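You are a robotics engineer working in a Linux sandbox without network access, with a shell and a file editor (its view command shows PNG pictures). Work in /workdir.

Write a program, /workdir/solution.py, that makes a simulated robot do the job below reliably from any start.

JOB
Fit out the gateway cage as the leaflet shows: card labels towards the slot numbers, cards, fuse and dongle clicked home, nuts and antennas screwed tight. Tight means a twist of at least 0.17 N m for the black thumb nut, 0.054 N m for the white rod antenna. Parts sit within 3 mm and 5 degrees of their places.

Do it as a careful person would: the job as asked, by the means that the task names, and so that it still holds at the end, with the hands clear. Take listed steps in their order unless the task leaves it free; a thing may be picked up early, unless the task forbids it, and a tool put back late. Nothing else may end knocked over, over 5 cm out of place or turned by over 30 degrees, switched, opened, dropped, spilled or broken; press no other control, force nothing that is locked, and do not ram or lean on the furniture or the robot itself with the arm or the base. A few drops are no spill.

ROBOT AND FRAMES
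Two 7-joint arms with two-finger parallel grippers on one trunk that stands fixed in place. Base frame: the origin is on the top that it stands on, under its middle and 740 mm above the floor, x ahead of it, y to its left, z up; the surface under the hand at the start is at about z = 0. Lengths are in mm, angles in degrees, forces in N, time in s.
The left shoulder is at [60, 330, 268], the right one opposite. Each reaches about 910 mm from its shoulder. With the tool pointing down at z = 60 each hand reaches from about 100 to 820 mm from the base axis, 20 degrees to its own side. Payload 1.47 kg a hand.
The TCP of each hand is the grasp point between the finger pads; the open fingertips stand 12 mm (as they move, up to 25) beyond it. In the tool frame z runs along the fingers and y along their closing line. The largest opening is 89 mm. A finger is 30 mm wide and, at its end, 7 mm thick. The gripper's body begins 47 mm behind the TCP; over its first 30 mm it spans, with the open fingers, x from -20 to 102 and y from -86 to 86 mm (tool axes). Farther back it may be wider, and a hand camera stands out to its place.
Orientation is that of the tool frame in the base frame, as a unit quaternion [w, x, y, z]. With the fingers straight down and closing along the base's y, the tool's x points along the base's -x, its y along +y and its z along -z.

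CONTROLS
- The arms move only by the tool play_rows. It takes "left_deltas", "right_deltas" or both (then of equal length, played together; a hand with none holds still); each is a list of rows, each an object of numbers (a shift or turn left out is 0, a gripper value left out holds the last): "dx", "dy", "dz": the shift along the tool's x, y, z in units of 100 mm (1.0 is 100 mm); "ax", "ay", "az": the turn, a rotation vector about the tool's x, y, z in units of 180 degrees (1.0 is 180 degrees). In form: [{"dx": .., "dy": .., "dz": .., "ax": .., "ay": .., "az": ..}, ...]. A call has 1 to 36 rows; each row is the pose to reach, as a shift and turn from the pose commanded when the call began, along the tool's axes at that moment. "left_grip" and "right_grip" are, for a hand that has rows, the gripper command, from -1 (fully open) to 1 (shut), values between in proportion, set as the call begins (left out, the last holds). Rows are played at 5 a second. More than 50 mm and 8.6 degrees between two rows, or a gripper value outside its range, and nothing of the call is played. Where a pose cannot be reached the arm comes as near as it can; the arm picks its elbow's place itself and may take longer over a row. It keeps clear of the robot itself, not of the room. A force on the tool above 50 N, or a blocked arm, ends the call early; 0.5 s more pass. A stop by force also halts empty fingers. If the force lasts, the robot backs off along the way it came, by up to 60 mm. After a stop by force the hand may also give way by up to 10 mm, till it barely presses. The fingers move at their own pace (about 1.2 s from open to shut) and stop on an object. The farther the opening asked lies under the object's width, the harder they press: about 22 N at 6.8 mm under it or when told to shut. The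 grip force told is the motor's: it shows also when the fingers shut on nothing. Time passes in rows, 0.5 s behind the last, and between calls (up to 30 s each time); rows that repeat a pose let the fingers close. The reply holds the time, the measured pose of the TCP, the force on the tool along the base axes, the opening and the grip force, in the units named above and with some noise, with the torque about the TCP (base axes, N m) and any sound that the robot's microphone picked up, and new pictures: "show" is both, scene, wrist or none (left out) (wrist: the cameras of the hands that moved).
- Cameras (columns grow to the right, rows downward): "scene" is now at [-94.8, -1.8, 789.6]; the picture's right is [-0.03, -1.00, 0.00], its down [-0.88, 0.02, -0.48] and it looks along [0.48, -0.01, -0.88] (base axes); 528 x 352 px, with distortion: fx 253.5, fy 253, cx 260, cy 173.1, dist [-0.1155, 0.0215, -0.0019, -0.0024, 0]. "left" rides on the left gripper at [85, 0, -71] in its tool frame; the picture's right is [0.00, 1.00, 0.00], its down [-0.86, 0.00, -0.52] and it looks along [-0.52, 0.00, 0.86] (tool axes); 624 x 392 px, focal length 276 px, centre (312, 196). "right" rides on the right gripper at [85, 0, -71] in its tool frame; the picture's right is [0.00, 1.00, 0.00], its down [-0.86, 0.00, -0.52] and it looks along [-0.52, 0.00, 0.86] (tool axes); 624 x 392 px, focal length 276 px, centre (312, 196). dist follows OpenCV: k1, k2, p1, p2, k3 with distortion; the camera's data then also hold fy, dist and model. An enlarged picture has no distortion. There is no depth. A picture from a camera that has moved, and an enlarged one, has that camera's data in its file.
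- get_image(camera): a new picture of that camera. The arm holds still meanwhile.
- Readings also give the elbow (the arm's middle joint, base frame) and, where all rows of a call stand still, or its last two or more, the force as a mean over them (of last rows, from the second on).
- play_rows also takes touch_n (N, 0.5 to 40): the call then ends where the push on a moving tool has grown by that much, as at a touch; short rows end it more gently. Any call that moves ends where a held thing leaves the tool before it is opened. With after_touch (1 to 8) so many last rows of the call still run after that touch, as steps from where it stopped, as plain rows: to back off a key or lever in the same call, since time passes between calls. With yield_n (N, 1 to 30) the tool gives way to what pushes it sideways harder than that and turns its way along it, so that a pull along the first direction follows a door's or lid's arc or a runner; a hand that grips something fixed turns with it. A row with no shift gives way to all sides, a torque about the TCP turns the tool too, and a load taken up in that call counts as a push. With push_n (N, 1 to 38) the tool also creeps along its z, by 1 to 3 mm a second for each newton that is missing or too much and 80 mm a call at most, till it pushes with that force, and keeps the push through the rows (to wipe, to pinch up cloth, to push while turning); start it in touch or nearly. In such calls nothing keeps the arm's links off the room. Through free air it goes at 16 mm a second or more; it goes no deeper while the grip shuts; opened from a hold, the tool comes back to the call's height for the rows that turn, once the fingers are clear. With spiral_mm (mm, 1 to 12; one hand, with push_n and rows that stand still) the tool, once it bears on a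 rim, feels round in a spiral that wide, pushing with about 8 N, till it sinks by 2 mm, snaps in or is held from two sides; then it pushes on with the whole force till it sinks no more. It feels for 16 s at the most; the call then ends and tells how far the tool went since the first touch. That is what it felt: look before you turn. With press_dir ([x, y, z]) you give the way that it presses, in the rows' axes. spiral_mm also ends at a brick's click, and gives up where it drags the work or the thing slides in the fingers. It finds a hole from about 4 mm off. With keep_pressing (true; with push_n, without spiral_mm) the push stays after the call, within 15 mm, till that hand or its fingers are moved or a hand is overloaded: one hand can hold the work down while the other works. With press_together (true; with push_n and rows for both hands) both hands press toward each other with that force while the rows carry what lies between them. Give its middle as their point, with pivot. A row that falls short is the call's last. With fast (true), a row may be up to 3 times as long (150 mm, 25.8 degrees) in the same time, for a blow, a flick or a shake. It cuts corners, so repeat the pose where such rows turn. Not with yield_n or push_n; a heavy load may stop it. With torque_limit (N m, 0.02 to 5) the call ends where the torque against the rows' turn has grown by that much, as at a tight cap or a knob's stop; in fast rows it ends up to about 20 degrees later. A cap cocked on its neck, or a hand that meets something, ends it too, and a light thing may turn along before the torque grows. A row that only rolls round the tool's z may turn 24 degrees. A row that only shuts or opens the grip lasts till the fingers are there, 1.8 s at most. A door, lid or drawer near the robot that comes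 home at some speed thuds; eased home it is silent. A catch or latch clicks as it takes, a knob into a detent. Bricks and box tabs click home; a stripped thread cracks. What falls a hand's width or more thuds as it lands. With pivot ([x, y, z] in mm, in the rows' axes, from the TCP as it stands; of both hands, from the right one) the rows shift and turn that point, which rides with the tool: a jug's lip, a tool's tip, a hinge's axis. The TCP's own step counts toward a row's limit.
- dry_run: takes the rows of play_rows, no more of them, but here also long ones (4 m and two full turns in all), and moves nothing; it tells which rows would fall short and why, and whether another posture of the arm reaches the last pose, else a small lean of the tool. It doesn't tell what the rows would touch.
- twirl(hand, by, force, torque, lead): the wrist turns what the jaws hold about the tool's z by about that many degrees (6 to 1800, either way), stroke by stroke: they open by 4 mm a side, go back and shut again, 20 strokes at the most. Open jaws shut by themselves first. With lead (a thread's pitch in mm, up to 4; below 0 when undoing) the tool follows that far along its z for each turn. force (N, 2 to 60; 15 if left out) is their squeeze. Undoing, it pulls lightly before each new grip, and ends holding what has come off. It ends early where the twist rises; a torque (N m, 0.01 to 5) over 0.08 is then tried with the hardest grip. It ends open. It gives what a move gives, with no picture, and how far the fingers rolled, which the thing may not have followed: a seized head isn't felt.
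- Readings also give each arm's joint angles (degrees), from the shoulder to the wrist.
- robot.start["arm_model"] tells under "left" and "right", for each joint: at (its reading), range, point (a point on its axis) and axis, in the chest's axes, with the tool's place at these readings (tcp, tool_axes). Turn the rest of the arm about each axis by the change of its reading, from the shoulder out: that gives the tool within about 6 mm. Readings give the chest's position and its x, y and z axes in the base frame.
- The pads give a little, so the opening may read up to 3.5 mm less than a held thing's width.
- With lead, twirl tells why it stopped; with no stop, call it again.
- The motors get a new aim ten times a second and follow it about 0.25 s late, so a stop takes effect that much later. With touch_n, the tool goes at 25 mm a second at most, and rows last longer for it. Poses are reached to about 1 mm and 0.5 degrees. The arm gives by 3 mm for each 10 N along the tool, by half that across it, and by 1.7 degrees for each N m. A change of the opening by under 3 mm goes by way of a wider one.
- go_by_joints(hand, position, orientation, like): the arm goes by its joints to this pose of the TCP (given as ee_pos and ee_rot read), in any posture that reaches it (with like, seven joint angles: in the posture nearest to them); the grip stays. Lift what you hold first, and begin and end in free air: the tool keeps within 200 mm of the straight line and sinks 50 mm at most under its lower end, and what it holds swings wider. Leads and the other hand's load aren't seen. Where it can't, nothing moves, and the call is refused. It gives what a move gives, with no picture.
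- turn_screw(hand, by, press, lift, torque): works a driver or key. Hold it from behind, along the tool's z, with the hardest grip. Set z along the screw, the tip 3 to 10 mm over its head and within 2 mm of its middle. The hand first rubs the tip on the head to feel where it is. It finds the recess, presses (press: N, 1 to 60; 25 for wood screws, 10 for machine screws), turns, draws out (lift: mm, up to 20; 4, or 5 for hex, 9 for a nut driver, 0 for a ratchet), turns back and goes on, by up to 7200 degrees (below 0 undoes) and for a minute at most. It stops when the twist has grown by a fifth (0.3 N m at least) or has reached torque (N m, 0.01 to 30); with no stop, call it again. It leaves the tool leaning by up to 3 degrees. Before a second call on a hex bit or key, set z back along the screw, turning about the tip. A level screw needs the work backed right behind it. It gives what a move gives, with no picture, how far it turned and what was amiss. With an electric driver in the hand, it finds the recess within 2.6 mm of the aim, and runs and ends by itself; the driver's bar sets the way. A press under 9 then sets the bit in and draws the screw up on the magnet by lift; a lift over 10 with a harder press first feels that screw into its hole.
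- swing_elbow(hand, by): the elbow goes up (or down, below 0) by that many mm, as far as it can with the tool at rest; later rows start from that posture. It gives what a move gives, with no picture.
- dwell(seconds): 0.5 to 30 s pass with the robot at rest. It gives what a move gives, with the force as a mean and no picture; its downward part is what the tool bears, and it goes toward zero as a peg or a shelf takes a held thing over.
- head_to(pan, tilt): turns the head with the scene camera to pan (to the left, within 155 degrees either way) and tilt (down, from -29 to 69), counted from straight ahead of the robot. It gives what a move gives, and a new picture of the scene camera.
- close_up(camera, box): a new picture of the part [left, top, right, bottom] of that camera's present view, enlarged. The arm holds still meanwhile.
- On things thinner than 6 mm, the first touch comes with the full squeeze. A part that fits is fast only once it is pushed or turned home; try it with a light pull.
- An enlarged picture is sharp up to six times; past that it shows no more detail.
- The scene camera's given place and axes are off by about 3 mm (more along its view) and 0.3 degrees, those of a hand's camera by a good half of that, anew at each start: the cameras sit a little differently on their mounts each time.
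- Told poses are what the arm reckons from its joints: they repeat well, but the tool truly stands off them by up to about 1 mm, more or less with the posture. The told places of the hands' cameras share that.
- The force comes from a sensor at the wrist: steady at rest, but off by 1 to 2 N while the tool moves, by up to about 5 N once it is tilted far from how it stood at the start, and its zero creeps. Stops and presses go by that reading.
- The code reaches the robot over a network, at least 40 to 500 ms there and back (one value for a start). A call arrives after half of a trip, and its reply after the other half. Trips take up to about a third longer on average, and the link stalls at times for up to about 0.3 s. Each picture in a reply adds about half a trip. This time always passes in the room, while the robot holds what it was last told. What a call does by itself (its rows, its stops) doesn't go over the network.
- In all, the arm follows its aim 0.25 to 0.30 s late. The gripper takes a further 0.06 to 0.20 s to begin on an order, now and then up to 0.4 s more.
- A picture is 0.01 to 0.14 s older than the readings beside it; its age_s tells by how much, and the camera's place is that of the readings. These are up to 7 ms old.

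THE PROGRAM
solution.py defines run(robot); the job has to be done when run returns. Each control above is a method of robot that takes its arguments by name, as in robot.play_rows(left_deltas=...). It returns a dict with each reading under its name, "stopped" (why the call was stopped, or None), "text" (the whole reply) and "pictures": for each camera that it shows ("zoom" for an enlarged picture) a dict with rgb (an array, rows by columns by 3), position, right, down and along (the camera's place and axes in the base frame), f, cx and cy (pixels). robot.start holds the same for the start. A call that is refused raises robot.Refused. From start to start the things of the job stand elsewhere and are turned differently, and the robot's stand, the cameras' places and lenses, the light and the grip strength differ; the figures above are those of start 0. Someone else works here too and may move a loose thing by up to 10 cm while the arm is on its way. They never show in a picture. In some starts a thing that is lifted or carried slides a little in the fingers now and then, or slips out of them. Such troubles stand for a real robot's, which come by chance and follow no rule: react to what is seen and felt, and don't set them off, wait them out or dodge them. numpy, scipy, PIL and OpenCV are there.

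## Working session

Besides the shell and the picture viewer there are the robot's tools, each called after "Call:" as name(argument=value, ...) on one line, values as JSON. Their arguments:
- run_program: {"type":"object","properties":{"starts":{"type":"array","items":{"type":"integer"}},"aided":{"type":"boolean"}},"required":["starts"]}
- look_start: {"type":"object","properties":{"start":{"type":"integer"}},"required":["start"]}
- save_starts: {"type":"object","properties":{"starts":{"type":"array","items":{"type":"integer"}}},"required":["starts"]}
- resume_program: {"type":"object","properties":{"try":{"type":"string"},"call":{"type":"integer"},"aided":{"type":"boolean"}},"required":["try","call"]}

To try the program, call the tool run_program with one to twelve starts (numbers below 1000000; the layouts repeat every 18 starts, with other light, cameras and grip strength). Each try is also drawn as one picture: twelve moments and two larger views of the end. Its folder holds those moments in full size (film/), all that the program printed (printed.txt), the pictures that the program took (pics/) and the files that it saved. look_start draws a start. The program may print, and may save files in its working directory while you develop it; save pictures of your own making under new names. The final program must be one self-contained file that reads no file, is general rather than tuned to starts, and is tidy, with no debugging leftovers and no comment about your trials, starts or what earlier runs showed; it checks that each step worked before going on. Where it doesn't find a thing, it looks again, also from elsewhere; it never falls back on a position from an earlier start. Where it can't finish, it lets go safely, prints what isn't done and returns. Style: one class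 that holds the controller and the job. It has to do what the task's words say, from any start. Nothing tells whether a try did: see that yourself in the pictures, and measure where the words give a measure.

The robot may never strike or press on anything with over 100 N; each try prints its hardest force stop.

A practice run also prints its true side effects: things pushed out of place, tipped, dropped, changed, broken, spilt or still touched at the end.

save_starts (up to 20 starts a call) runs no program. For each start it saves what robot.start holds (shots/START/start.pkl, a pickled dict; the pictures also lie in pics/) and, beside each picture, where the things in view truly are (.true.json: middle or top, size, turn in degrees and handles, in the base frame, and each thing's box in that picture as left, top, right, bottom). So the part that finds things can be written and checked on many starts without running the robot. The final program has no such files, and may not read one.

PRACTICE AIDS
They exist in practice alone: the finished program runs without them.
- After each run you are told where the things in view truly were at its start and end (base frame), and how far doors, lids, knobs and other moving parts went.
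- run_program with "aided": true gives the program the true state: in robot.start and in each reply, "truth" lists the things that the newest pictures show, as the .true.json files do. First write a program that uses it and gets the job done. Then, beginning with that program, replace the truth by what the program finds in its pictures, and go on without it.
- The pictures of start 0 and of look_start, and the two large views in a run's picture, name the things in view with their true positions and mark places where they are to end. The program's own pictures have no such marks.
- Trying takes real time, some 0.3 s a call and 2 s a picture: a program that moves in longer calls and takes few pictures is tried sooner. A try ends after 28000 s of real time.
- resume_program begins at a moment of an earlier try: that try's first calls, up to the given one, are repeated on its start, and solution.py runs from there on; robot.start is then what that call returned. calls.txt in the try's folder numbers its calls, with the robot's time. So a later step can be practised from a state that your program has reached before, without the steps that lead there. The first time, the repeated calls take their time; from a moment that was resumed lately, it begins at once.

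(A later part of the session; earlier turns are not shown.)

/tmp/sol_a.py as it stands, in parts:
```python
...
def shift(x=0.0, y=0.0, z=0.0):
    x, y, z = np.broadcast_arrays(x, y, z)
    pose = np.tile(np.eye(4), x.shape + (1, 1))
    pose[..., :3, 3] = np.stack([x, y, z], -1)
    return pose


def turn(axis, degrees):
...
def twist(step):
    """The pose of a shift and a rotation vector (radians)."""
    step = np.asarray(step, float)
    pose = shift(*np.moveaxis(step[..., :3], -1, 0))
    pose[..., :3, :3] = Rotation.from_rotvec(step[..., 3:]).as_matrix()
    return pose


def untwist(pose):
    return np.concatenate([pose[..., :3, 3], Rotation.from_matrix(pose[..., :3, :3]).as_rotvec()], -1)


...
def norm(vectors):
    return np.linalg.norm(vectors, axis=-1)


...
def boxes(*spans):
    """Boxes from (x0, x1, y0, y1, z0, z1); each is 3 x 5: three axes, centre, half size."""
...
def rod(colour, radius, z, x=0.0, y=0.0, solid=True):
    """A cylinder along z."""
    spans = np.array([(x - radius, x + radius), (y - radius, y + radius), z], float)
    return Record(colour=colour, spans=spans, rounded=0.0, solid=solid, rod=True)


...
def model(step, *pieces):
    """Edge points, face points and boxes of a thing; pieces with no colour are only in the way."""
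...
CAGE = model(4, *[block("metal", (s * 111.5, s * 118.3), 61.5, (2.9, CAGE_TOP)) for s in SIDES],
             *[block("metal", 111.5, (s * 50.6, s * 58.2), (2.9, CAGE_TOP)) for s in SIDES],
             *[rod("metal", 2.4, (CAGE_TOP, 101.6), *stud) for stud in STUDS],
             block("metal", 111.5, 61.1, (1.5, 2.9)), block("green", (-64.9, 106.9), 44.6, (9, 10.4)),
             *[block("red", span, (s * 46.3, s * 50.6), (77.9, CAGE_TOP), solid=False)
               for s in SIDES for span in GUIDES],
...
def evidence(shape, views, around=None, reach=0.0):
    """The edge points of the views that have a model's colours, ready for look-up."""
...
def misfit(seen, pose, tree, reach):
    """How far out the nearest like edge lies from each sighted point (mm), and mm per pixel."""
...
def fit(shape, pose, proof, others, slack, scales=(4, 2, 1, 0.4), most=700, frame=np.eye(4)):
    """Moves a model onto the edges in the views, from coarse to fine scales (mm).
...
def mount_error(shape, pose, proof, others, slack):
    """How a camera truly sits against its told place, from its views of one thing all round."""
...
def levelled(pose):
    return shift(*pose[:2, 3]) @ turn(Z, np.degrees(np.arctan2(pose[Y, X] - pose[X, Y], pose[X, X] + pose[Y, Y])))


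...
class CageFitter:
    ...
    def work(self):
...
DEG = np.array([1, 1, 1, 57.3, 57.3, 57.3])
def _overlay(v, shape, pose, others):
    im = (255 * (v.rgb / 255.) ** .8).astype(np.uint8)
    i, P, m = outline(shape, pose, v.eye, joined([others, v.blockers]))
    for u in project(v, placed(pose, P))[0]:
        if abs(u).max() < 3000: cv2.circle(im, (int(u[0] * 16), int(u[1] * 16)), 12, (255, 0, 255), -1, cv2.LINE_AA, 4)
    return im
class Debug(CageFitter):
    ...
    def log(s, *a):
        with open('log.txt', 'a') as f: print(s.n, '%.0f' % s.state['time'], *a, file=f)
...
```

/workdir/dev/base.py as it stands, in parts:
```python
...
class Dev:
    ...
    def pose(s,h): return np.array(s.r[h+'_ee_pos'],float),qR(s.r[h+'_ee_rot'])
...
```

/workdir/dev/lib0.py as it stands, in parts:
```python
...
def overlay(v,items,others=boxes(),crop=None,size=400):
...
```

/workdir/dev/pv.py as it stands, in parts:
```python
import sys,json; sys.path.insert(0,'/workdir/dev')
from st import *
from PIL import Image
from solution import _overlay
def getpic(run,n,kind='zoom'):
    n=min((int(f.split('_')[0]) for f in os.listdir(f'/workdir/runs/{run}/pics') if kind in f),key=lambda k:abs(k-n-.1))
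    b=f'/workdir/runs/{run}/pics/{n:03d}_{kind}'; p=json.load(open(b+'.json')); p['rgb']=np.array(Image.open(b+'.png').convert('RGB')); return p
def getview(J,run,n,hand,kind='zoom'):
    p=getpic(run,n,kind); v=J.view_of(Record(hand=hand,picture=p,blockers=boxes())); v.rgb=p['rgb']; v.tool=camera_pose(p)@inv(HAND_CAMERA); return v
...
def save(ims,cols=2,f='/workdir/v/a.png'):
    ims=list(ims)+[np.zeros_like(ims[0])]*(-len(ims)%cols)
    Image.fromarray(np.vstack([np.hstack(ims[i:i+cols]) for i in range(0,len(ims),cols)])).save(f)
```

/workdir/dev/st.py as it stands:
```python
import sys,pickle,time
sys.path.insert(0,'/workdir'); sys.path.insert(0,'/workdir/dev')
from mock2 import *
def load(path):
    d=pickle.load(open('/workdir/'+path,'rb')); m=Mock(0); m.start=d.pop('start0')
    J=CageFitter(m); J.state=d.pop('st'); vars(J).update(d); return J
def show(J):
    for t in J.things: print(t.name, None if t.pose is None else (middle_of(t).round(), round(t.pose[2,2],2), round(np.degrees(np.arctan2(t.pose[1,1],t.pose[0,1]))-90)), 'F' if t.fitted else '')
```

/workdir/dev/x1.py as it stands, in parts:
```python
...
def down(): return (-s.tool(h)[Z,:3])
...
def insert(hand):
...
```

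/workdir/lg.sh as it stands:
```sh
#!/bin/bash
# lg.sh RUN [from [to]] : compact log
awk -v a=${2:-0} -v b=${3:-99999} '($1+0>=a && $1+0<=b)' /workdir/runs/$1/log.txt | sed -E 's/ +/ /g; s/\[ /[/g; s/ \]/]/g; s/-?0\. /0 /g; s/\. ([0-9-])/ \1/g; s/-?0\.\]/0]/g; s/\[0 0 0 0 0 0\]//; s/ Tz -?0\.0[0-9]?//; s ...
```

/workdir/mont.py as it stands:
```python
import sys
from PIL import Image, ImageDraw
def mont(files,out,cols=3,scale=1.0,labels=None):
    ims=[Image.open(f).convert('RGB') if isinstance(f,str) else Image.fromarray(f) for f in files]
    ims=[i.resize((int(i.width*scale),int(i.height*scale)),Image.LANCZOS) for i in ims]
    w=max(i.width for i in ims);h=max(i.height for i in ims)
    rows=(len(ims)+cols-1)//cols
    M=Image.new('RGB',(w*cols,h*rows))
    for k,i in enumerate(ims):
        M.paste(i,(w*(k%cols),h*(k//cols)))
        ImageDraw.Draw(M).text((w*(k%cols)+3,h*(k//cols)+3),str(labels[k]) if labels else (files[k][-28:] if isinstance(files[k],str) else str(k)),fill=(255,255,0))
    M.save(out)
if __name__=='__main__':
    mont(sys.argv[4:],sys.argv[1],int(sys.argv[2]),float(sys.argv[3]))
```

View /workdir/v/a.png

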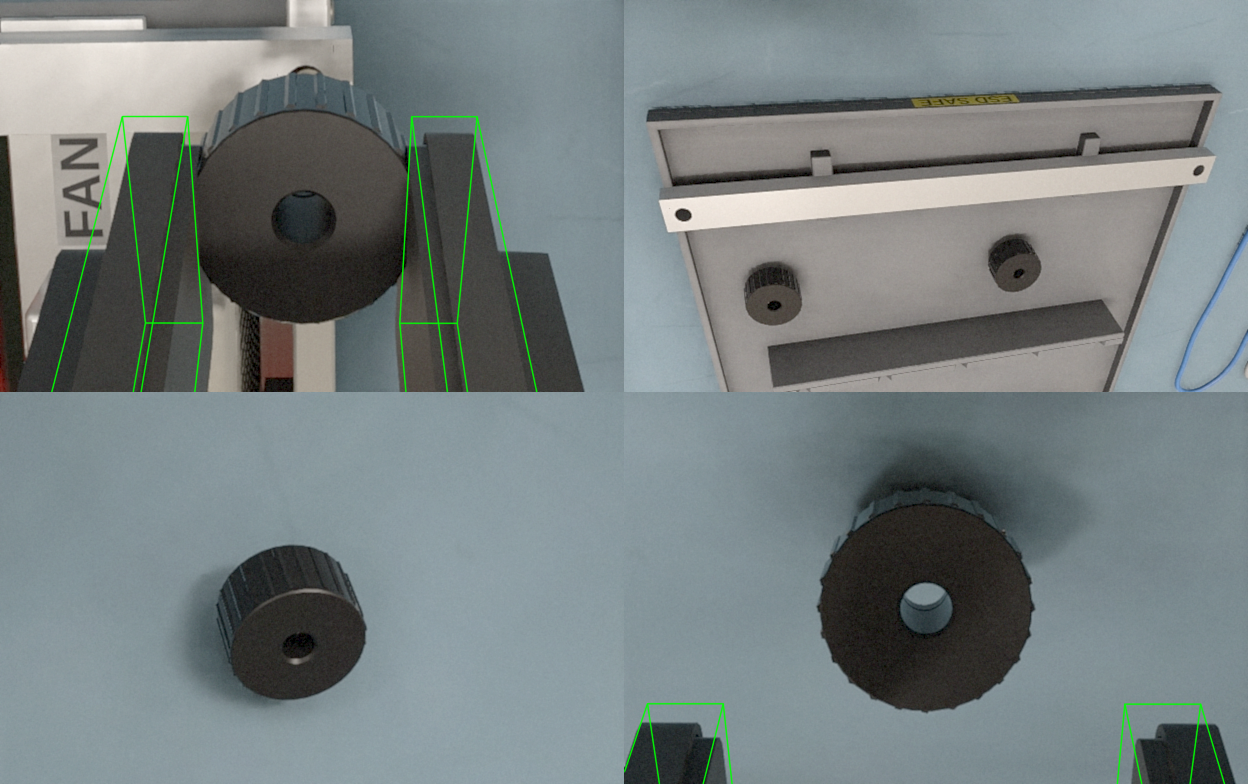

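```bash
cd /workdir && python - <<'E'
import re,numpy as np
for r in (3,0,4):
    print('==',r)
    for l in open(f'runs/018_start{r}/log.txt'):
        if 'HOLD' in l:
            v=np.array(l[l.rindex('[')+1:l.rindex(']')].split(),float)
            if np.linalg.norm(v[:3])>1.3 or abs(v[4])>4: print(' '.join(l.split()).replace('change(tool) ',''))
E
./lg.sh 018_start3 160 168|tail -5; ./lg.sh 018_start0 160 164;  ./lg.sh 018_start0 466 483;
```

```text
== 3
272 444 HOLD fan score 0.92 n 196 [ 0.9 0.1 -1. -0.2 0.1 -0.1]
482 759 HOLD red card of slot 1 score 0.66 n 247 [-0.3 0.2 1.3 0.7 -0.2 0.2]
488 774 HOLD red card of slot 1 score 0.69 n 193 [-1.2 -0.1 -0.6 0.1 0.3 0.2]
622 987 HOLD yellow card of slot 3 score 0.90 n 174 [ 0.5 -0.3 -1.3 -0.4 0.3 -0.1]
727 1139 HOLD blue card of slot 6 score 0.76 n 443 [ 0.3 0.4 6.1 -0. 0.9 0.2]
781 1228 HOLD green card of slot 5 score 0.71 n 174 [-1.2 -0.1 1.2 0.7 -0.1 -0.2]
841 1316 HOLD lock bar score 0.93 n 160 [-0.9 -0.4 1.3 0.1 -0.3 0.1]
885 1382 HOLD nut 1 score 0.89 n 80 [-4.8 -0. 4.4 -0.7 -4.3 0. ]
934 1461 HOLD nut 1 score 0.66 n 71 [ 5.2 0.3 -2.3 0.2 -36. 0.3]
1000 1585 HOLD nut 1 score 0.91 n 71 [-1.3 -0.2 -0.1 0.1 -5. -0.8]
1065 1836 HOLD nut 2 score 0.86 n 87 [-4.9 -0.4 4.5 -0.6 -4.4 -0.2]
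1259 2120 HOLD nut 2 score 0.82 n 77 [-2.4 -0. 4. -0.9 -9.7 -0.1]
1263 2126 HOLD nut 2 score 0.59 n 53 [ 3.2 0.5 -5.2 -0.8 -32.8 -2.1]
1310 2191 HOLD nut 2 score 0.67 n 74 [-2.6 -0.2 3.3 0.5 -8.3 -0. ]
1313 2194 HOLD nut 2 score 0.77 n 72 [ 0.3 0.1 -0.6 0.3 -8.8 0.3]
1362 2261 HOLD nut 2 score 0.74 n 94 [-4.1 -0.2 4.3 -2.3 5.3 -0.3]
1366 2268 HOLD nut 2 score 0.45 n 58 [ -1.4 0.4 -2.2 0.6 -45.8 0.3]
1412 2336 HOLD nut 2 score 0.66 n 85 [ 0.9 0.3 -0. 2.6 8.6 0. ]
1415 2341 HOLD nut 2 score 0.73 n 82 [-5.4 -0.9 0.5 -0.6 -6.5 0. ]
== 0
307 533 HOLD green card of slot 2 score 0.82 n 282 [-0.2 0.9 1. 0.2 -0.5 -0.3]
436 731 HOLD black card of slot 4 score 0.74 n 291 [ -4.4 -1. 14.2 0.9 -22.9 -7.2]
480 802 HOLD yellow card of slot 3 score 0.53 n 284 [ -0.5 -0.6 10.3 -0.5 -24. -7.9]
== 4
440 662 HOLD yellow card of slot 3 score 0.49 n 265 [ 0.6 -0.1 5.7 0.4 -27.3 0.1]
575 862 HOLD orange card of slot 7 score 0.87 n 278 [-3. -0.5 2. 1. 0.7 0.5]
648 962 HOLD blue card of slot 6 score 0.58 n 219 [ 0.2 -1.1 -0.8 0.3 0.5 0.6]
713 1058 HOLD green card of slot 5 score 0.61 n 237 [-2.2 -0.1 1.2 -0.3 -0.1 -0.5]
752 1128 HOLD green card of slot 5 score 0.70 n 241 [-1.5 0. 0.9 -0.2 0.1 -0.4]
864 1288 HOLD nut 1 score 0.79 n 82 [-3.4 0.4 3.1 0.4 -1.6 -0.1]
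867 1291 HOLD nut 1 score 0.57 n 85 [-2.2 -0.2 2.5 -0. -0.8 0.5]
936 1392 HOLD nut 1 score 0.71 n 78 [ 0.3 0.1 5.3 0. -28.3 0.3]
165 278 r [0.6 0.3 -79.7 0 0 0]  @ [407.9 -463.6 222.3] F [0.3 -0.7 -1.2] w 30.1 27.9
167 280 HOLD fan score 0.96 n 267 change(tool) [0.5 0 -0.2 0.3 -0.5 0]
168 282 SAY the fan slipped out of the fingers
168 282 DUMP cpu 69
168 282 PART fan
160 288 r [0.3 1.1 8.7 -0.2 0 0] {touch_n: 8} @ [397.9 -336.7 129.2] F [-0.2 0.1 0.3] w 43.3 0.0
161 290 r [0.3 0.3 26.5 -0.3 0 0] {touch_n: 5} @ [397.4 -336.2 103.3] F [-0.3 0.2 0.1] w 43.3 0.0
162 291 r [-0.4 0 0.6 -0.2 -0.1 0]  @ [398.3 -336.8 102.1] F [-0.5 0.2 0.1] w 43.3 0.0
163 293 r  {g1.0} @ [398.4 -336.8 102.4] F [-0.3 0.1 0.3] w 30.0 22.0
164 296 SAY the fan slipped out of the fingers
164 296 DUMP cpu 67
164 296 PART fan
467 778 JUDGE yellow card of slot 3 2 merit 0.61 score 0.69 n 834 at [488.3 350 49.9] up 1.00 moved [-0.2 -0.3 -0.3 0.1 -1.5 0.2]
467 778 PICK yellow card of slot 3 40 left cost 20 w 30.0 44.0 [0 0 6.] [0 0 -1.] [-2.8 3.2 0 135.6 0.6 41.2 -50.1]
468 784 l  {g0.01} @ [436.3 414.4 190.8] F [0 0.2 -0.1] w 44.5 0.0
469 786 . go_b l [-6 -3 3 132 1 52 -51.]  @ [488.3 350.5 164.7] F [0.1 0.2 -0.1] w 44.1 0.1
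470 788 l [-0.2 -0.2 25.6 0.1 -0.1 -0.2] {touch_n: 8} @ [488 350.6 139.3] F [0.3 0.3 0.2] w 44.1 0.0
472 789 JUDGE yellow card of slot 3 3 merit 0.59 score 0.68 n 1175 at [488.4 350.2 50.1] up 1.00 moved [0.1 -0.2 0.2 0.1 0 0]
472 789 JUDGE yellow card of slot 3 1 merit 0.64 score 0.77 n 342 at [488.4 350.6 50.1] up 1.00 moved [0.2 -0.3 0 0.1 -0.2 0]
473 790 l [0.2 -1 8 0 -0.5 0.1] {touch_n: 8} @ [489 351.2 130.1] F [0.4 -0.1 0] w 44.1 0.1
474 793 l [0.1 0.4 25.8 -0.3 0.3 0.1] {touch_n: 5} @ [488.9 351.3 104.7] F [0.2 0.4 0.1] w 44.1 0.0
475 794 l [0.1 0.5 0.4 0.2 0.2 0.1]  @ [488.3 350.1 105.2] F [0.2 0.3 -0.1] w 44.1 0.1
476 796 l  {g1.0} @ [488.1 350.2 105.] F [0.7 0.6 0.5] w 30.0 21.9
477 798 l [0.3 0.2 -40 0 0 0]  @ [488.3 350.7 144.5] F [-0.4 0.1 -4.3] w 30.0 22.1 Tz 0.14
478 800 l [0 0 -79.4 0 0 0]  @ [489.1 350.9 225.3] F [1 1 -2.3] w 31.6 21.6
480 802 HOLD yellow card of slot 3 score 0.53 n 284 change(tool) [-0.5 -0.6 10.3 -0.5 -24 -7.9]
480 802 SAY the yellow card of slot 3 has to be grasped anew
481 805 . go_b l [-2 -7 5 122 3 65 -55.]  @ [497.3 299.5 249.3] F [-0.1 1.4 -2.1] w 31.2 22.0 Tz -0.14
482 807 SAY the yellow card of slot 3 slipped out of the fingers
482 807 DUMP cpu 101
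482 807 PART yellow card of slot 3
483 809 . go_b l [9 -32 0 72 0 115 -59.]  @ [280.3 299.5 665.] F [-0.5 0.3 -0.1] w 0.0 17.8
```

```bash
cd /workdir && ./lg.sh 018_start0 430 438;  ./lg.sh 018_start4 428 446;  ./lg.sh 018_start3 722 727; cd runs; python ../mont.py /workdir/v/a.png 3 0.68 018_start0/dbg/0472_j1* 018_start0/dbg/0480_hold* 018_start0/dbg/0436_hold* 018_start4/dbg/0440_hold* 018_start3/dbg/0934_hold* 018_start4/dbg/0936_hold*
```

```text
430 723 r [0 0.3 27.2 -0.1 0 -0.1] {touch_n: 5} @ [429.2 -182.9 91.5] F [-0.1 0.4 0.3] w 44.1 0.1
431 724 r [0 0 0.6 0.2 0.3 0.1]  @ [428.7 -184.1 90.1] F [-0.1 0.4 0.4] w 44.1 0.2
432 725 r  {g1.0} @ [428.9 -184 90.2] F [0.2 0.5 0.4] w 30.0 22.6
433 728 r [20.8 -0.1 -34.2 0 0 0]  @ [429.2 -184 130.4] F [-0.2 0.3 -0.5] w 30.8 21.7
434 730 r [44.2 -0.1 -72.6 0 0 0]  @ [429.2 -183.9 215.5] F [0.1 0.2 -0.6] w 30.8 22.0
436 731 HOLD black card of slot 4 score 0.74 n 291 change(tool) [-4.4 -1 14.2 0.9 -22.9 -7.2]
437 734 . go_b r [45 -4 5 120 -12 84 150]  @ [335.6 -85.7 235.8] F [-0.2 0.2 -0.4] w 30.8 21.9
429 647 HOLD yellow card of slot 3 score 0.80 n 254 change(tool) [0 0.5 1 -0.5 -0.3 0.1]
430 649 l [1.4 -0.5 15.8 -0.3 -0.4 -0.7] {touch_n: 8} @ [421.7 183.2 196.6] F [0.3 1.1 0.3] w 40.0 0.1
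432 650 JUDGE yellow card of slot 3 2 merit 0.68 score 0.76 n 381 at [376.9 109.9 165.9] up 0.33 moved [0.2 -0.1 0 0 0.4 0.2]
432 650 JUDGE yellow card of slot 3 1 merit 0.00 score 0.70 n 144 at [377.5 110 166.3] up 0.31 moved [0.2 -0.4 0.5 0.1 1.3 -0.1]
433 651 l [1.9 0.7 7.6 0.1 -1.7 0] {touch_n: 8} @ [418.8 177.6 192.5] F [0.4 0.5 0.2] w 40.0 0.0
434 654 l [0.5 -0.3 27.2 0.1 -0.2 0.3] {touch_n: 5} @ [404.8 155.5 183.7] F [0.2 0.7 0.5] w 40.0 0.1
435 656 l  {g1.0} @ [405 155.5 183.1] F [0.5 0.8 0.8] w 30.0 28.2
436 657 r  {g0.76} @ [429.6 100.1 190] F [-0.1 0.4 0.5] w 10.0 0.1
437 659 r [0 0 -60 0 0 0]  @ [429.4 75 244.3] F [-0.2 0 0.4] w 10.0 0.0
438 661 . go_b r [-25 -32 0 72 0 115 56.]  @ [261.5 -423.9 665.2] F [-0.2 0.5 -0.2] w 10.0 0.0
440 662 HOLD yellow card of slot 3 score 0.49 n 265 change(tool) [0.6 -0.1 5.7 0.4 -27.3 0.1]
440 662 SAY there is no way to the seat of the yellow card of slot 3
441 664 l [-27.8 -6.4 -9.2 0 0 0]  @ [404.5 155.6 212.9] F [0 1 -0.2] w 30.0 27.8
442 666 . go_b l [25 4 2 89 8 91 60]  @ [468.2 83.8 359.4] F [0.5 0.9 -1.2] w 30.0 27.8
443 668 . go_b l [58 34 0 77 -27 58 71.]  @ [482.1 -216.1 227.5] F [0.7 0.2 -0.4] w 30.0 28.2
444 673 l [-51.9 -0.9 102.2 -0.1 0.3 0.2] {touch_n: 6} @ [482.4 -215.8 113.] F [0.6 0.3 -0.3] w 30.0 28.5
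445 677 l [-12 0.1 22.1 0 -0.3 -0.2] {touch_n: 3} @ [481.6 -216.6 88.8] F [0.6 0.2 0.4] w 30.0 27.4
446 678 l  {g0.14} @ [481.5 -216.2 88.3] F [0.6 0.5 0.5] w 37.9 0.0
722 1132 l [0 -0.4 -0.4 0 0.1 0.2]  @ [410.9 25 103.9] F [0.3 0 0.3] w 44.0 0.1
723 1134 l  {g1.0} @ [410.8 25 103.6] F [0.3 0.5 0.5] w 30.1 27.5
724 1136 l [-2.2 -0.1 -39.9 0 0 0]  @ [411.2 24.1 143.9] F [0.3 0.7 -0.6] w 30.1 27.3
725 1138 l [-4.6 -0.2 -80.3 0 0 0]  @ [410.5 24.5 224.] F [0.4 0.6 -0.7] w 30.1 27.8
727 1139 HOLD blue card of slot 6 score 0.76 n 443 change(tool) [0.3 0.4 6.1 0 0.9 0.2]
```

View /workdir/v/a.png

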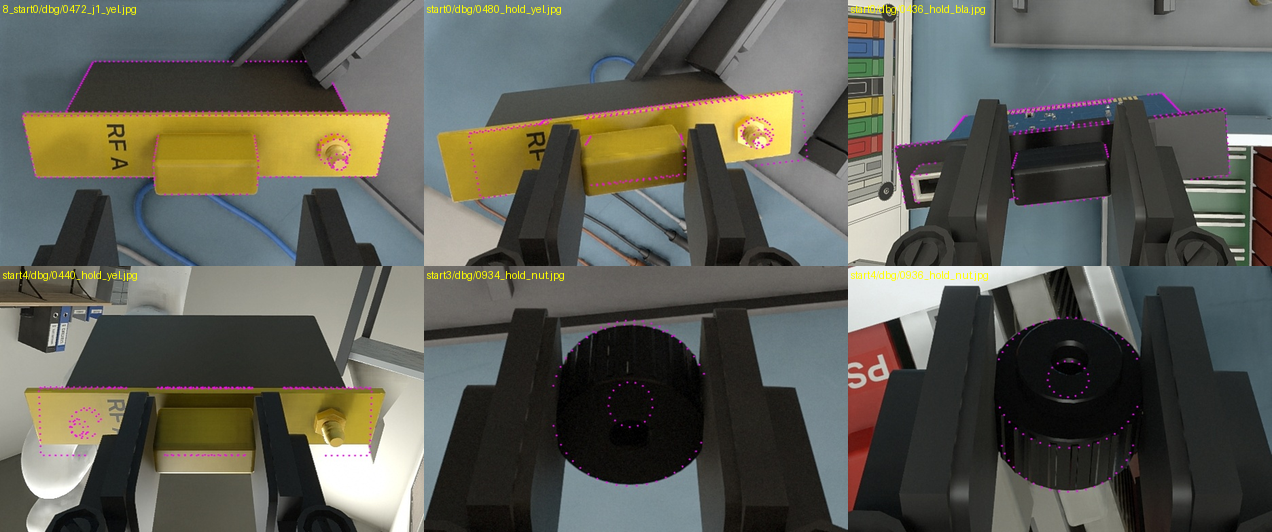

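```bash
cd /workdir/runs; python ../mont.py /workdir/v/a.png 1 1.0 018_start0/dbg/0467_j2* 018_start0/dbg/042[0-4]_j2*; cd ..
```

```text
(no output)
```

View /workdir/v/a.png

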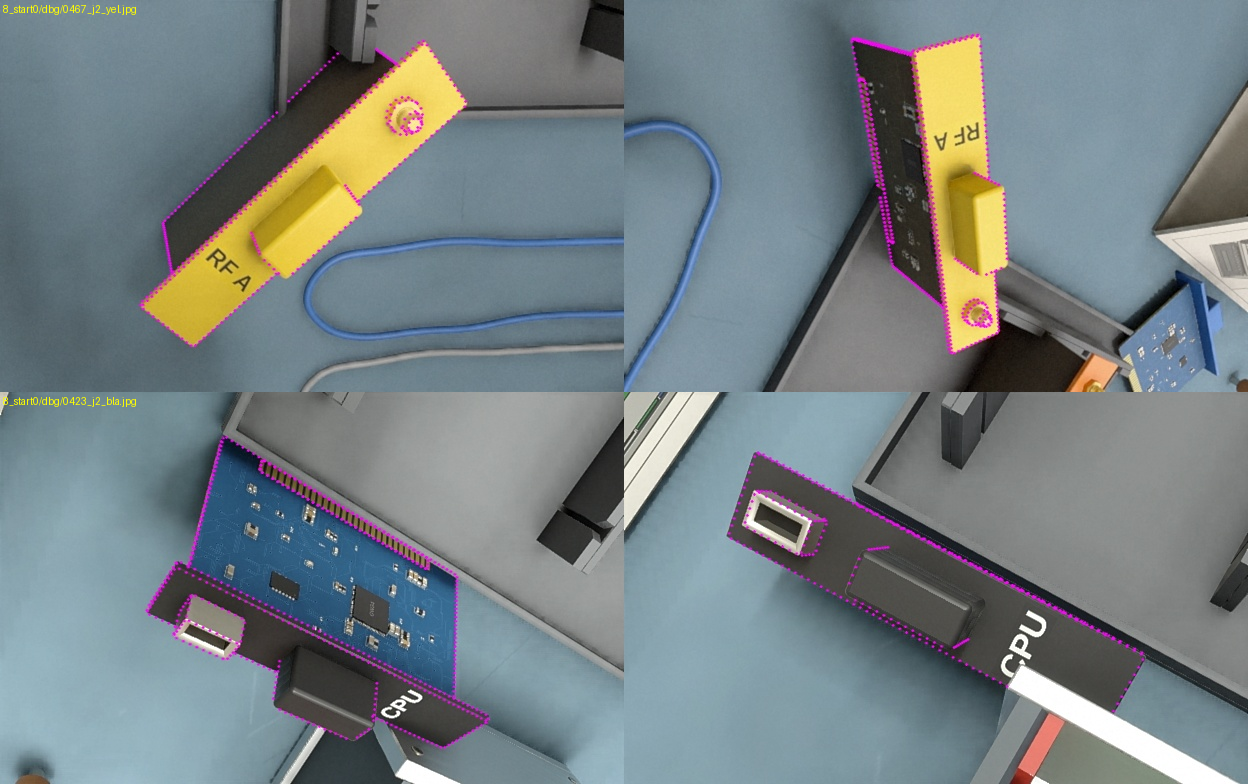

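```bash
cd /workdir && python - <<'E'
s=open('dev/pv.py').read()
a=s.index("    n=min((int"); b=s.index("p=json.load")
s=s[:a]+"""    R=f'/workdir/runs/{run}/'; n-=sum('REFUSED' in l and int(l.split()[0])<n for l in open(R+'log.txt'))
    calls=[int(l.split()[0]) for l in open(R+'calls.txt') if l.split()[-1] in('close_up','get_image','head_to')]
    files=sorted((f[:-4] for f in os.listdir(R+'pics') if f.endswith('png') and not f.startswith('000')),key=lambda f:int(f.split('_')[0]))
    b=R+'pics/'+files[calls.index(n)-len(calls)]; """+s[b:]
s+='''
def handof(run,n):
    h=None
    for l in open(f'/workdir/runs/{run}/log.txt'):
        w=l.split()
        if len(w)>4 and w[2]=='.' and w[4] in 'lr' and int(w[0])<=n: h={'l':'left','r':'right'}[w[4]]
    return h
def views_before(J,run,n,count):
    R=f'/workdir/runs/{run}/'; k=sum('REFUSED' in l and int(l.split()[0])<n for l in open(R+'log.txt'))
    ns=[int(l.split()[0])+k for l in open(R+'calls.txt') if l.split()[-1]=='close_up' and int(l.split()[0])+k<=n][-count:]
    return [getview(J,run,m,handof(run,m)) for m in ns]
def tune(make,p,sets,step=.2,rounds=4):
    def total(p):
        S=make(**p); t=0
        for d in sets:
            r=fit(S,d['pose'],evidence(S,d['views']),boxes(),(3,3,3,3,3,3),(.6,.3,.15),3000); e,px=misfit(r.seen,r.pose,evidence(S,d['views']).tree,1); t+=np.exp(-.5*(e/.15)**2).mean(); d['last']=r.pose
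        return t/len(sets)
    best=total(p)
    for r in range(rounds):
        for k in p:
            for sg in (1,-1):
                while True:
                    q={**p,k:round(p[k]+sg*step,2)}; t=total(q)
                    if t<=best: break
                    p,best=q,t
        print(round(best,3),p,flush=True); step*=.7
    total(p); return p
'''
open('dev/pv.py','w').write(s)
E
grep -E 'JUDGE nut . 3' runs/018_start[34]/log.txt | cut -c1-130 | tr -s ' '; cat > /tmp/a.py <<'E'
import sys,re; sys.path.insert(0,'/workdir/dev')
from pv import *
def make(r,z0,z1,rc,rh): return model(1.0, rod("black", r, (z0, z1)), rod("black", rh, (z1-.1, z1), solid=False), rod("black", rc, (0, z0)))
p=dict(r=11.4,z0=4,z1=18,rc=7.5,rh=3.1); sets=[]
for run,st in (('018_start3','1046'),('018_start4','0885')):
    J=load(f'runs/{run}/state{st}.pkl')
    for l in open(f'runs/{run}/log.txt'):
        if re.search('JUDGE nut . 3',l):
            n=int(l.split()[0]); at=np.array(l[l.index('[')+1:l.index(']')].split(),float)
            if at[2]>50 or n>1100: continue
            V=views_before(J,run,n,3); S=make(**p)
            r=max((fit(S,shift(*at)@turn(X,a)@shift(z=-9),evidence(S,V),boxes(),(3,3,3,3,3,3),(2,1,.5,.2),3000) for a in (0,180)),key=lambda r:r.score)
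            print(run,n,r.score.round(2),r.pose[:3,3],r.pose[2,2].round(3)); sets.append(dict(views=V,pose=r.pose))
p=tune(make,p,sets); S=make(**p)
print([d['last'][2,3].round(1) for d in sets])
save([_overlay(v,S,d['last'],boxes())[40:360,150:470] for d in (sets[0],sets[-1]) for v in d['views']],3)
E
time python /tmp/a.py
```

```text
runs/018_start3/log.txt:877 1370 JUDGE nut 1 3 merit 0.81 score 0.84 n 338 at [312.9 155.5 13.2] up 1.00 moved [-0.4 -0.3 0.1 -0
runs/018_start3/log.txt:927 1450 JUDGE nut 1 3 merit 0.83 score 0.86 n 336 at [314. 128.1 14. ] up 1.00 moved [-0.1 0.2 -0.1 0
runs/018_start3/log.txt:954 1503 JUDGE nut 1 3 merit 0.39 score 0.43 n 215 at [ 88.5 -550.5 2.3] up 0.95 moved [ 0.4 -1.1 0.9
runs/018_start3/log.txt:973 1539 JUDGE nut 1 3 merit 0.38 score 0.43 n 247 at [ 88. -549.4 3.7] up 0.89 moved [-1. -0.4 -0.8
runs/018_start3/log.txt:992 1573 JUDGE nut 1 3 merit 0.71 score 0.75 n 313 at [ 88.8 -552.4 11.1] up 0.70 moved [ 0.7 -0.4 0.3
runs/018_start3/log.txt:1036 1646 JUDGE nut 1 3 merit 0.79 score 0.82 n 336 at [270.9 -66.2 102.8] up 1.00 moved [-0.4 0.4 0.3 
runs/018_start3/log.txt:1057 1823 JUDGE nut 2 3 merit 0.89 score 0.92 n 337 at [314.3 38.7 13.2] up 1.00 moved [ 0.1 -0. -0.3 -
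runs/018_start3/log.txt:1231 2069 JUDGE nut 2 3 merit 0.79 score 0.83 n 338 at [ 66. -82.1 98.3] up 1.00 moved [-0.1 -0.2 0.3 -
runs/018_start3/log.txt:1252 2110 JUDGE nut 2 3 merit 0.73 score 0.77 n 337 at [ 66. -81.7 97.6] up 1.00 moved [-0.1 -0.1 0.4 -
runs/018_start3/log.txt:1303 2180 JUDGE nut 2 3 merit 0.75 score 0.79 n 336 at [ 249.6 -263.3 97.8] up 1.00 moved [ 0.2 0.5 0.
runs/018_start3/log.txt:1355 2251 JUDGE nut 2 3 merit 0.75 score 0.80 n 336 at [ 237.2 -116.5 98.1] up 1.00 moved [-0.2 0. 0.
runs/018_start3/log.txt:1406 2326 JUDGE nut 2 3 merit 0.75 score 0.79 n 335 at [356.5 -69.7 98.2] up 1.00 moved [ 0.2 0.3 0.1 
runs/018_start4/log.txt:856 1277 JUDGE nut 1 3 merit 0.82 score 0.85 n 338 at [297.8 108.6 13.1] up 1.00 moved [ 0.8 -0. 0. 0
runs/018_start4/log.txt:928 1382 JUDGE nut 1 3 merit 0.44 score 0.47 n 247 at [307.6 -53.8 84.1] up 0.94 moved [-0.2 0.6 -0.2 1
018_start3 877 0.7 [312.6 155.3   4.4] 0.999
018_start3 927 0.75 [313.6 127.9   5. ] 0.999
018_start3 954 0.39 [  89.4 -552.    -5.9] 0.996
018_start3 973 0.34 [  87.2 -552.5   16.9] -0.992
018_start3 992 0.41 [  90.9 -552.8    1.6] 0.998
018_start3 1057 0.72 [313.5  38.8   4. ] 0.999
018_start4 856 0.73 [297.7 109.4   3.9] 0.998
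0.427 {'r': 11.8, 'z0': 4.6, 'z1': 17.6, 'rc': 5.9, 'rh': 3.3}
0.427 {'r': 11.8, 'z0': 4.74, 'z1': 17.6, 'rc': 5.9, 'rh': 3.3}
0.427 {'r': 11.8, 'z0': 4.74, 'z1': 17.6, 'rc': 5.9, 'rh': 3.3}
0.428 {'r': 11.8, 'z0': 4.74, 'z1': 17.6, 'rc': 5.83, 'rh': 3.3}
[np.float64(4.4), np.float64(4.9), np.float64(-3.9), np.float64(17.5), np.float64(1.4), np.float64(4.2), np.float64(4.1)]Traceback (most recent call last):
  File "/tmp/a.py", line 16, in <module>
    save([_overlay(v,S,d['last'],boxes())[40:360,150:470] for d in (sets[0],sets[-1]) for v in d['views']],3)
          ^^^^^^^^
NameError: name '_overlay' is not defined

real	0m11.751s
user	0m11.505s
sys	0m0.172s
```

View /workdir/v/a.png

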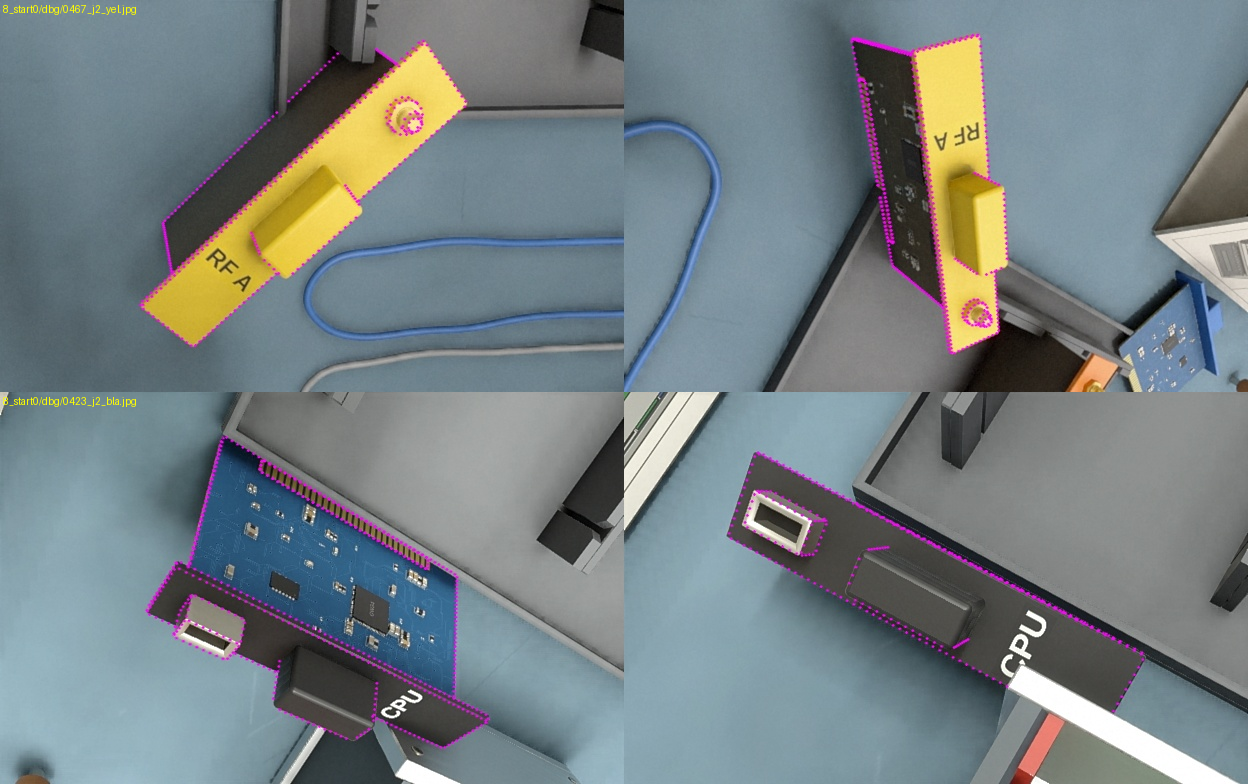

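```bash
cd /workdir && sed -i 's/^from solution import _overlay/from solution import _overlay as overlay/' dev/pv.py && cat > /tmp/a.py <<'E'
import sys,re; sys.path.insert(0,'/workdir/dev')
from pv import *
def make(r,z0,z1,rc,rh): return model(1.0, rod("black", r, (z0, z1)), rod("black", rh, (z1-.1, z1), solid=False), rod("black", rc, (0, z0)))
p=dict(r=11.6,z0=5,z1=18,rc=7,rh=3.1); sets=[]
for run,st,ns in (('018_start3','1046',(877,927,1057,954,992)),('018_start4','0885',(856,928))):
    J=load(f'runs/{run}/state{st}.pkl')
    for l in open(f'runs/{run}/log.txt'):
        if re.search('JUDGE nut . 3',l) and int(l.split()[0]) in ns:
            n=int(l.split()[0]); at=np.array(l[l.index('[')+1:l.index(']')].split(),float); at[2]=max(at[2],10)
            V=views_before(J,run,n,3); S=make(**p); E=evidence(S,V)
            R=[np.eye(4)]+[twist(np.r_[0,0,0,v]) for v in Rotation.random(40,random_state=0).as_rotvec()]
            rs=sorted((fit(S,shift(*at)@a@shift(z=-9),E,boxes(),(8,8,8,20,20,20),(4,2,1,.5,.2),3000) for a in R),key=lambda r:-r.score); r=rs[0]
            print(run,n,r.score.round(2),r.pose[:3,3],r.pose[2,2].round(3),[(float(x.score.round(2)),float(x.pose[2,2].round(1))) for x in rs[1:8]]); sets.append(dict(views=V,pose=r.pose))
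p=tune(make,p,sets); S=make(**p)
print([d['last'][2,3].round(1) for d in sets])
save([overlay(v,S,d['last'],boxes())[70:330,170:450] for d in (sets[0],sets[3],sets[5],sets[-1]) for v in d['views'][1:]],4)
E
time python /tmp/a.py
```

```text
018_start3 877 0.77 [312.7 155.5   4. ] 1.0 [(0.76, 1.0), (0.58, -1.0), (0.58, -1.0), (0.44, 0.6), (0.43, 0.8), (0.43, -1.0), (0.42, -0.9)]
018_start3 927 0.84 [313.8 127.7   4.6] 1.0 [(0.83, 1.0), (0.63, 1.0), (0.58, -1.0), (0.45, -0.5), (0.45, 0.5), (0.44, 0.6), (0.44, 0.6)]
018_start3 954 0.63 [  80.9 -548.5    5.8] 0.652 [(0.63, 0.7), (0.47, -0.8), (0.46, -0.8), (0.44, -0.8), (0.41, 0.4), (0.41, -0.7), (0.41, 0.4)]
018_start3 992 0.76 [  82.4 -548.3    5.2] 0.666 [(0.76, 0.7), (0.75, 0.7), (0.46, -0.0), (0.46, 0.8), (0.45, 0.0), (0.44, -0.0), (0.44, -0.1)]
018_start3 1057 0.79 [314.1  38.3   3.9] 1.0 [(0.78, 1.0), (0.5, -1.0), (0.46, 0.6), (0.44, 0.8), (0.43, 0.2), (0.43, 0.6), (0.43, 0.4)]
018_start4 856 0.77 [297.7 108.9   3.6] 1.0 [(0.77, 1.0), (0.77, 1.0), (0.76, 1.0), (0.57, -1.0), (0.46, -1.0), (0.45, 0.6), (0.44, 0.4)]
018_start4 928 0.71 [298.9 -50.6  96.7] -0.553 [(0.71, -0.6), (0.65, -0.5), (0.62, 0.9), (0.58, 1.0), (0.56, -0.4), (0.54, -0.6), (0.54, 0.6)]
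0.518 {'r': 11.8, 'z0': 5, 'z1': 18, 'rc': 7, 'rh': 3.3}
0.518 {'r': 11.8, 'z0': 5, 'z1': 18, 'rc': 7, 'rh': 3.3}
0.518 {'r': 11.8, 'z0': 5, 'z1': 18, 'rc': 7, 'rh': 3.3}
0.518 {'r': 11.8, 'z0': 5, 'z1': 18.07, 'rc': 7, 'rh': 3.3}
[np.float64(3.9), np.float64(4.5), np.float64(6.1), np.float64(5.0), np.float64(3.8), np.float64(3.6), np.float64(96.5)]
real	0m18.629s
user	0m18.484s
sys	0m0.136s
```

View /workdir/v/a.png

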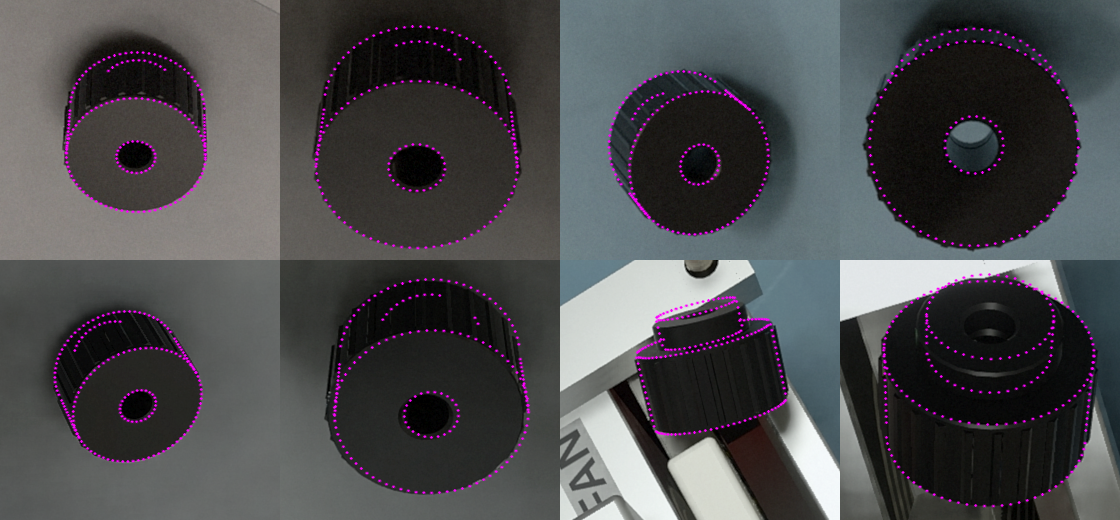

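```bash
cd /workdir && cat > /tmp/a.py <<'E'
import sys,re; sys.path.insert(0,'/workdir/dev')
from pv import *
np.set_printoptions(precision=2)
for run,st,ns in (('018_start4','0885',(106,125)),('018_start0','0482',(96,))):
  J=load(f'runs/{run}/state{st}.pkl')
  for a in J.arms.values(): a.camera_error=np.eye(4)
  for n in ns:
    V=views_before(J,run,n,6); f0=[v.f for v in V]; P=[v.pose for v in V]
    for e in (-.03,-.015,0,.015,.03):
        for v,f,p in zip(V,f0,P): v.f=f*(1+e); v.pose=p; v.eye=p[:3,3]
        E=evidence(CAGE,V); m,c=mount_error(CAGE,levelled(J.cage.pose),E,boxes(),(5,5,.5,.1,.1,3))
        for v,p in zip(V,P): v.pose=p@m; v.eye=v.pose[:3,3]
        r=fit(CAGE,c,E,boxes(),(.01,)*6,(.3,),4000); ok=abs(r.error)<.8
        print(run,n,e,untwist(m)*DEG,round(r.score,3),r.error[ok].std().round(3))
E
python /tmp/a.py; ./lg.sh 018_start4 842 868 | cut -c1-150
```

```text
018_start4 106 -0.03 [ 2.25 -1.01  2.63 -0.39 -0.06 -0.14] 0.777 0.287
018_start4 106 -0.015 [ 2.13 -0.48 -0.86 -0.26 -0.03 -0.13] 0.816 0.25
018_start4 106 0 [ 2.1  -0.03 -4.25 -0.14 -0.03 -0.12] 0.835 0.225
018_start4 106 0.015 [ 2.09  0.42 -7.65 -0.02 -0.03 -0.12] 0.817 0.251
018_start4 106 0.03 [  2.22   0.89 -11.13   0.1   -0.05  -0.13] 0.773 0.286
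018_start4 125 -0.03 [-1.02  0.53  3.81 -0.24 -0.03 -0.08] 0.721 0.299
018_start4 125 -0.015 [-0.94  1.09  0.34 -0.09 -0.04 -0.11] 0.75 0.259
018_start4 125 0 [-0.97  1.5  -2.97  0.02 -0.03 -0.11] 0.763 0.24
018_start4 125 0.015 [-1.07  1.93 -6.28  0.13 -0.02 -0.08] 0.747 0.255
018_start4 125 0.03 [-0.78  2.3  -9.74  0.23 -0.07 -0.1 ] 0.707 0.295
018_start0 96 -0.03 [ 0.89 -0.04  9.78 -0.39  0.16  0.19] 0.763 0.283
018_start0 96 -0.015 [ 0.97  0.41  6.38 -0.27  0.14  0.19] 0.803 0.255
018_start0 96 0 [ 1.11  0.91  3.16 -0.13  0.11  0.17] 0.817 0.232
018_start0 96 0.015 [ 1.12  1.28 -0.12 -0.03  0.11  0.15] 0.811 0.246
018_start0 96 0.03 [ 0.92  1.62 -3.49  0.07  0.15  0.14] 0.772 0.286
842 1253 JUDGE lock bar 1 merit 0.76 score 0.89 n 280 at [288.6 -160.6 85.7] up 1.00 moved [0.2 0.2 1 0 -0.3 0]
842 1253 SAY the lock bar is fitted
842 1253 DUMP cpu 125
842 1253 PART nut 1
843 1256 . go_b r [-23 -32 0 72 -1 115 -46.]  @ [262.4 -424.6 665.7] F [0.3 0.9 1.1] w 22.3 0.0
844 1258 . go_b l [25 11 1 116 13 82 -65.]  @ [380.1 121.8 154.] F [0.8 0.5 -0.9] w 37.9 0.0
847 1261 . go_b l [38 -2 15 131 -4 68 -90]  @ [288.2 51.2 149.7] F [0.5 0.6 -0.2] w 37.9 0.0
849 1262 JUDGE nut 1 2 merit 0.89 score 0.93 n 225 at [298.3 108.7 13.1] up 1.00 moved [-0.1 0.5 -0.2 -0.3 -0.2 0]
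849 1262 PICK nut 1 80 right cost 22 w 23.7 37.7 [0 0 5.] [0 0 -1.] [61.8 22.8 0 122.7 -1.5 33.8 25.5]
850 1265 . go_b l [9 -32 0 72 0 115 -60]  @ [281.2 299.2 665.4] F [1 0.6 -0.1] w 37.9 0.0
851 1266 r  {g0.15} @ [262.1 -424.1 665.3] F [0.7 1.1 0.9] w 37.2 0.1
852 1268 . go_b r [23 -9 2 98 -1 79 -5.]  @ [490.6 -135.5 421.6] F [0.9 0.7 1.6] w 37.2 0.0
853 1270 . go_b r [60 9 2 118 -1 52 25.]  @ [297.9 108.2 160.1] F [0.7 0.8 1.6] w 37.2 0.1
854 1276 r [-2.2 -1.3 91.1 -0.1 -0.2 0.1] {touch_n: 8} @ [296.3 108.4 69.2] F [0.8 0.8 1.4] w 37.2 0.1
856 1277 JUDGE nut 1 3 merit 0.82 score 0.85 n 338 at [297.8 108.6 13.1] up 1.00 moved [0.8 0 0 0.5 -1.9 0]
856 1277 JUDGE nut 1 1 merit 0.78 score 0.85 n 112 at [297.2 108.8 12.7] up 1.00 moved [0.6 -0.4 -0.3 0.3 -0.2 0]
857 1278 r [1.7 -0.4 8.5 -0.2 -2.4 0.1] {touch_n: 8} @ [298.1 110.3 61.2] F [0.8 1.1 2.] w 37.2 0.0
858 1281 r [-0.5 0.2 27.6 -0.2 0.3 0.1] {touch_n: 5} @ [297.2 108.6 32.8] F [0.7 0.9 1.9] w 37.2 0.1
859 1282 r [0.5 -0.4 -0.9 0.2 0.2 0]  @ [297.6 109.4 33.9] F [0.6 0.9 1.8] w 37.2 0.1
860 1283 r  {g1.0} @ [297.6 109.4 33.9] F [0.9 0.9 1.9] w 24.0 27.7
861 1285 r [-0.6 0.6 -40 0 0 0]  @ [297.3 110 74.4] F [1.1 0.7 1.4] w 24.0 28.1
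862 1287 r [-1.2 1.1 -80.5 0 0 0]  @ [297.9 109.5 154.6] F [0.7 0.7 1.6] w 24.0 27.9
864 1288 HOLD nut 1 score 0.79 n 82 change(tool) [-3.4 0.4 3.1 0.4 -1.6 -0.1]
865 1290 . go_b r [52 -15 0 145 -2 49 53.]  @ [291.1 -45.6 158.1] F [1.2 1.5 1.8] w 24.0 28.2
867 1291 HOLD nut 1 score 0.57 n 85 change(tool) [-2.2 -0.2 2.5 0 -0.8 0.5]
```

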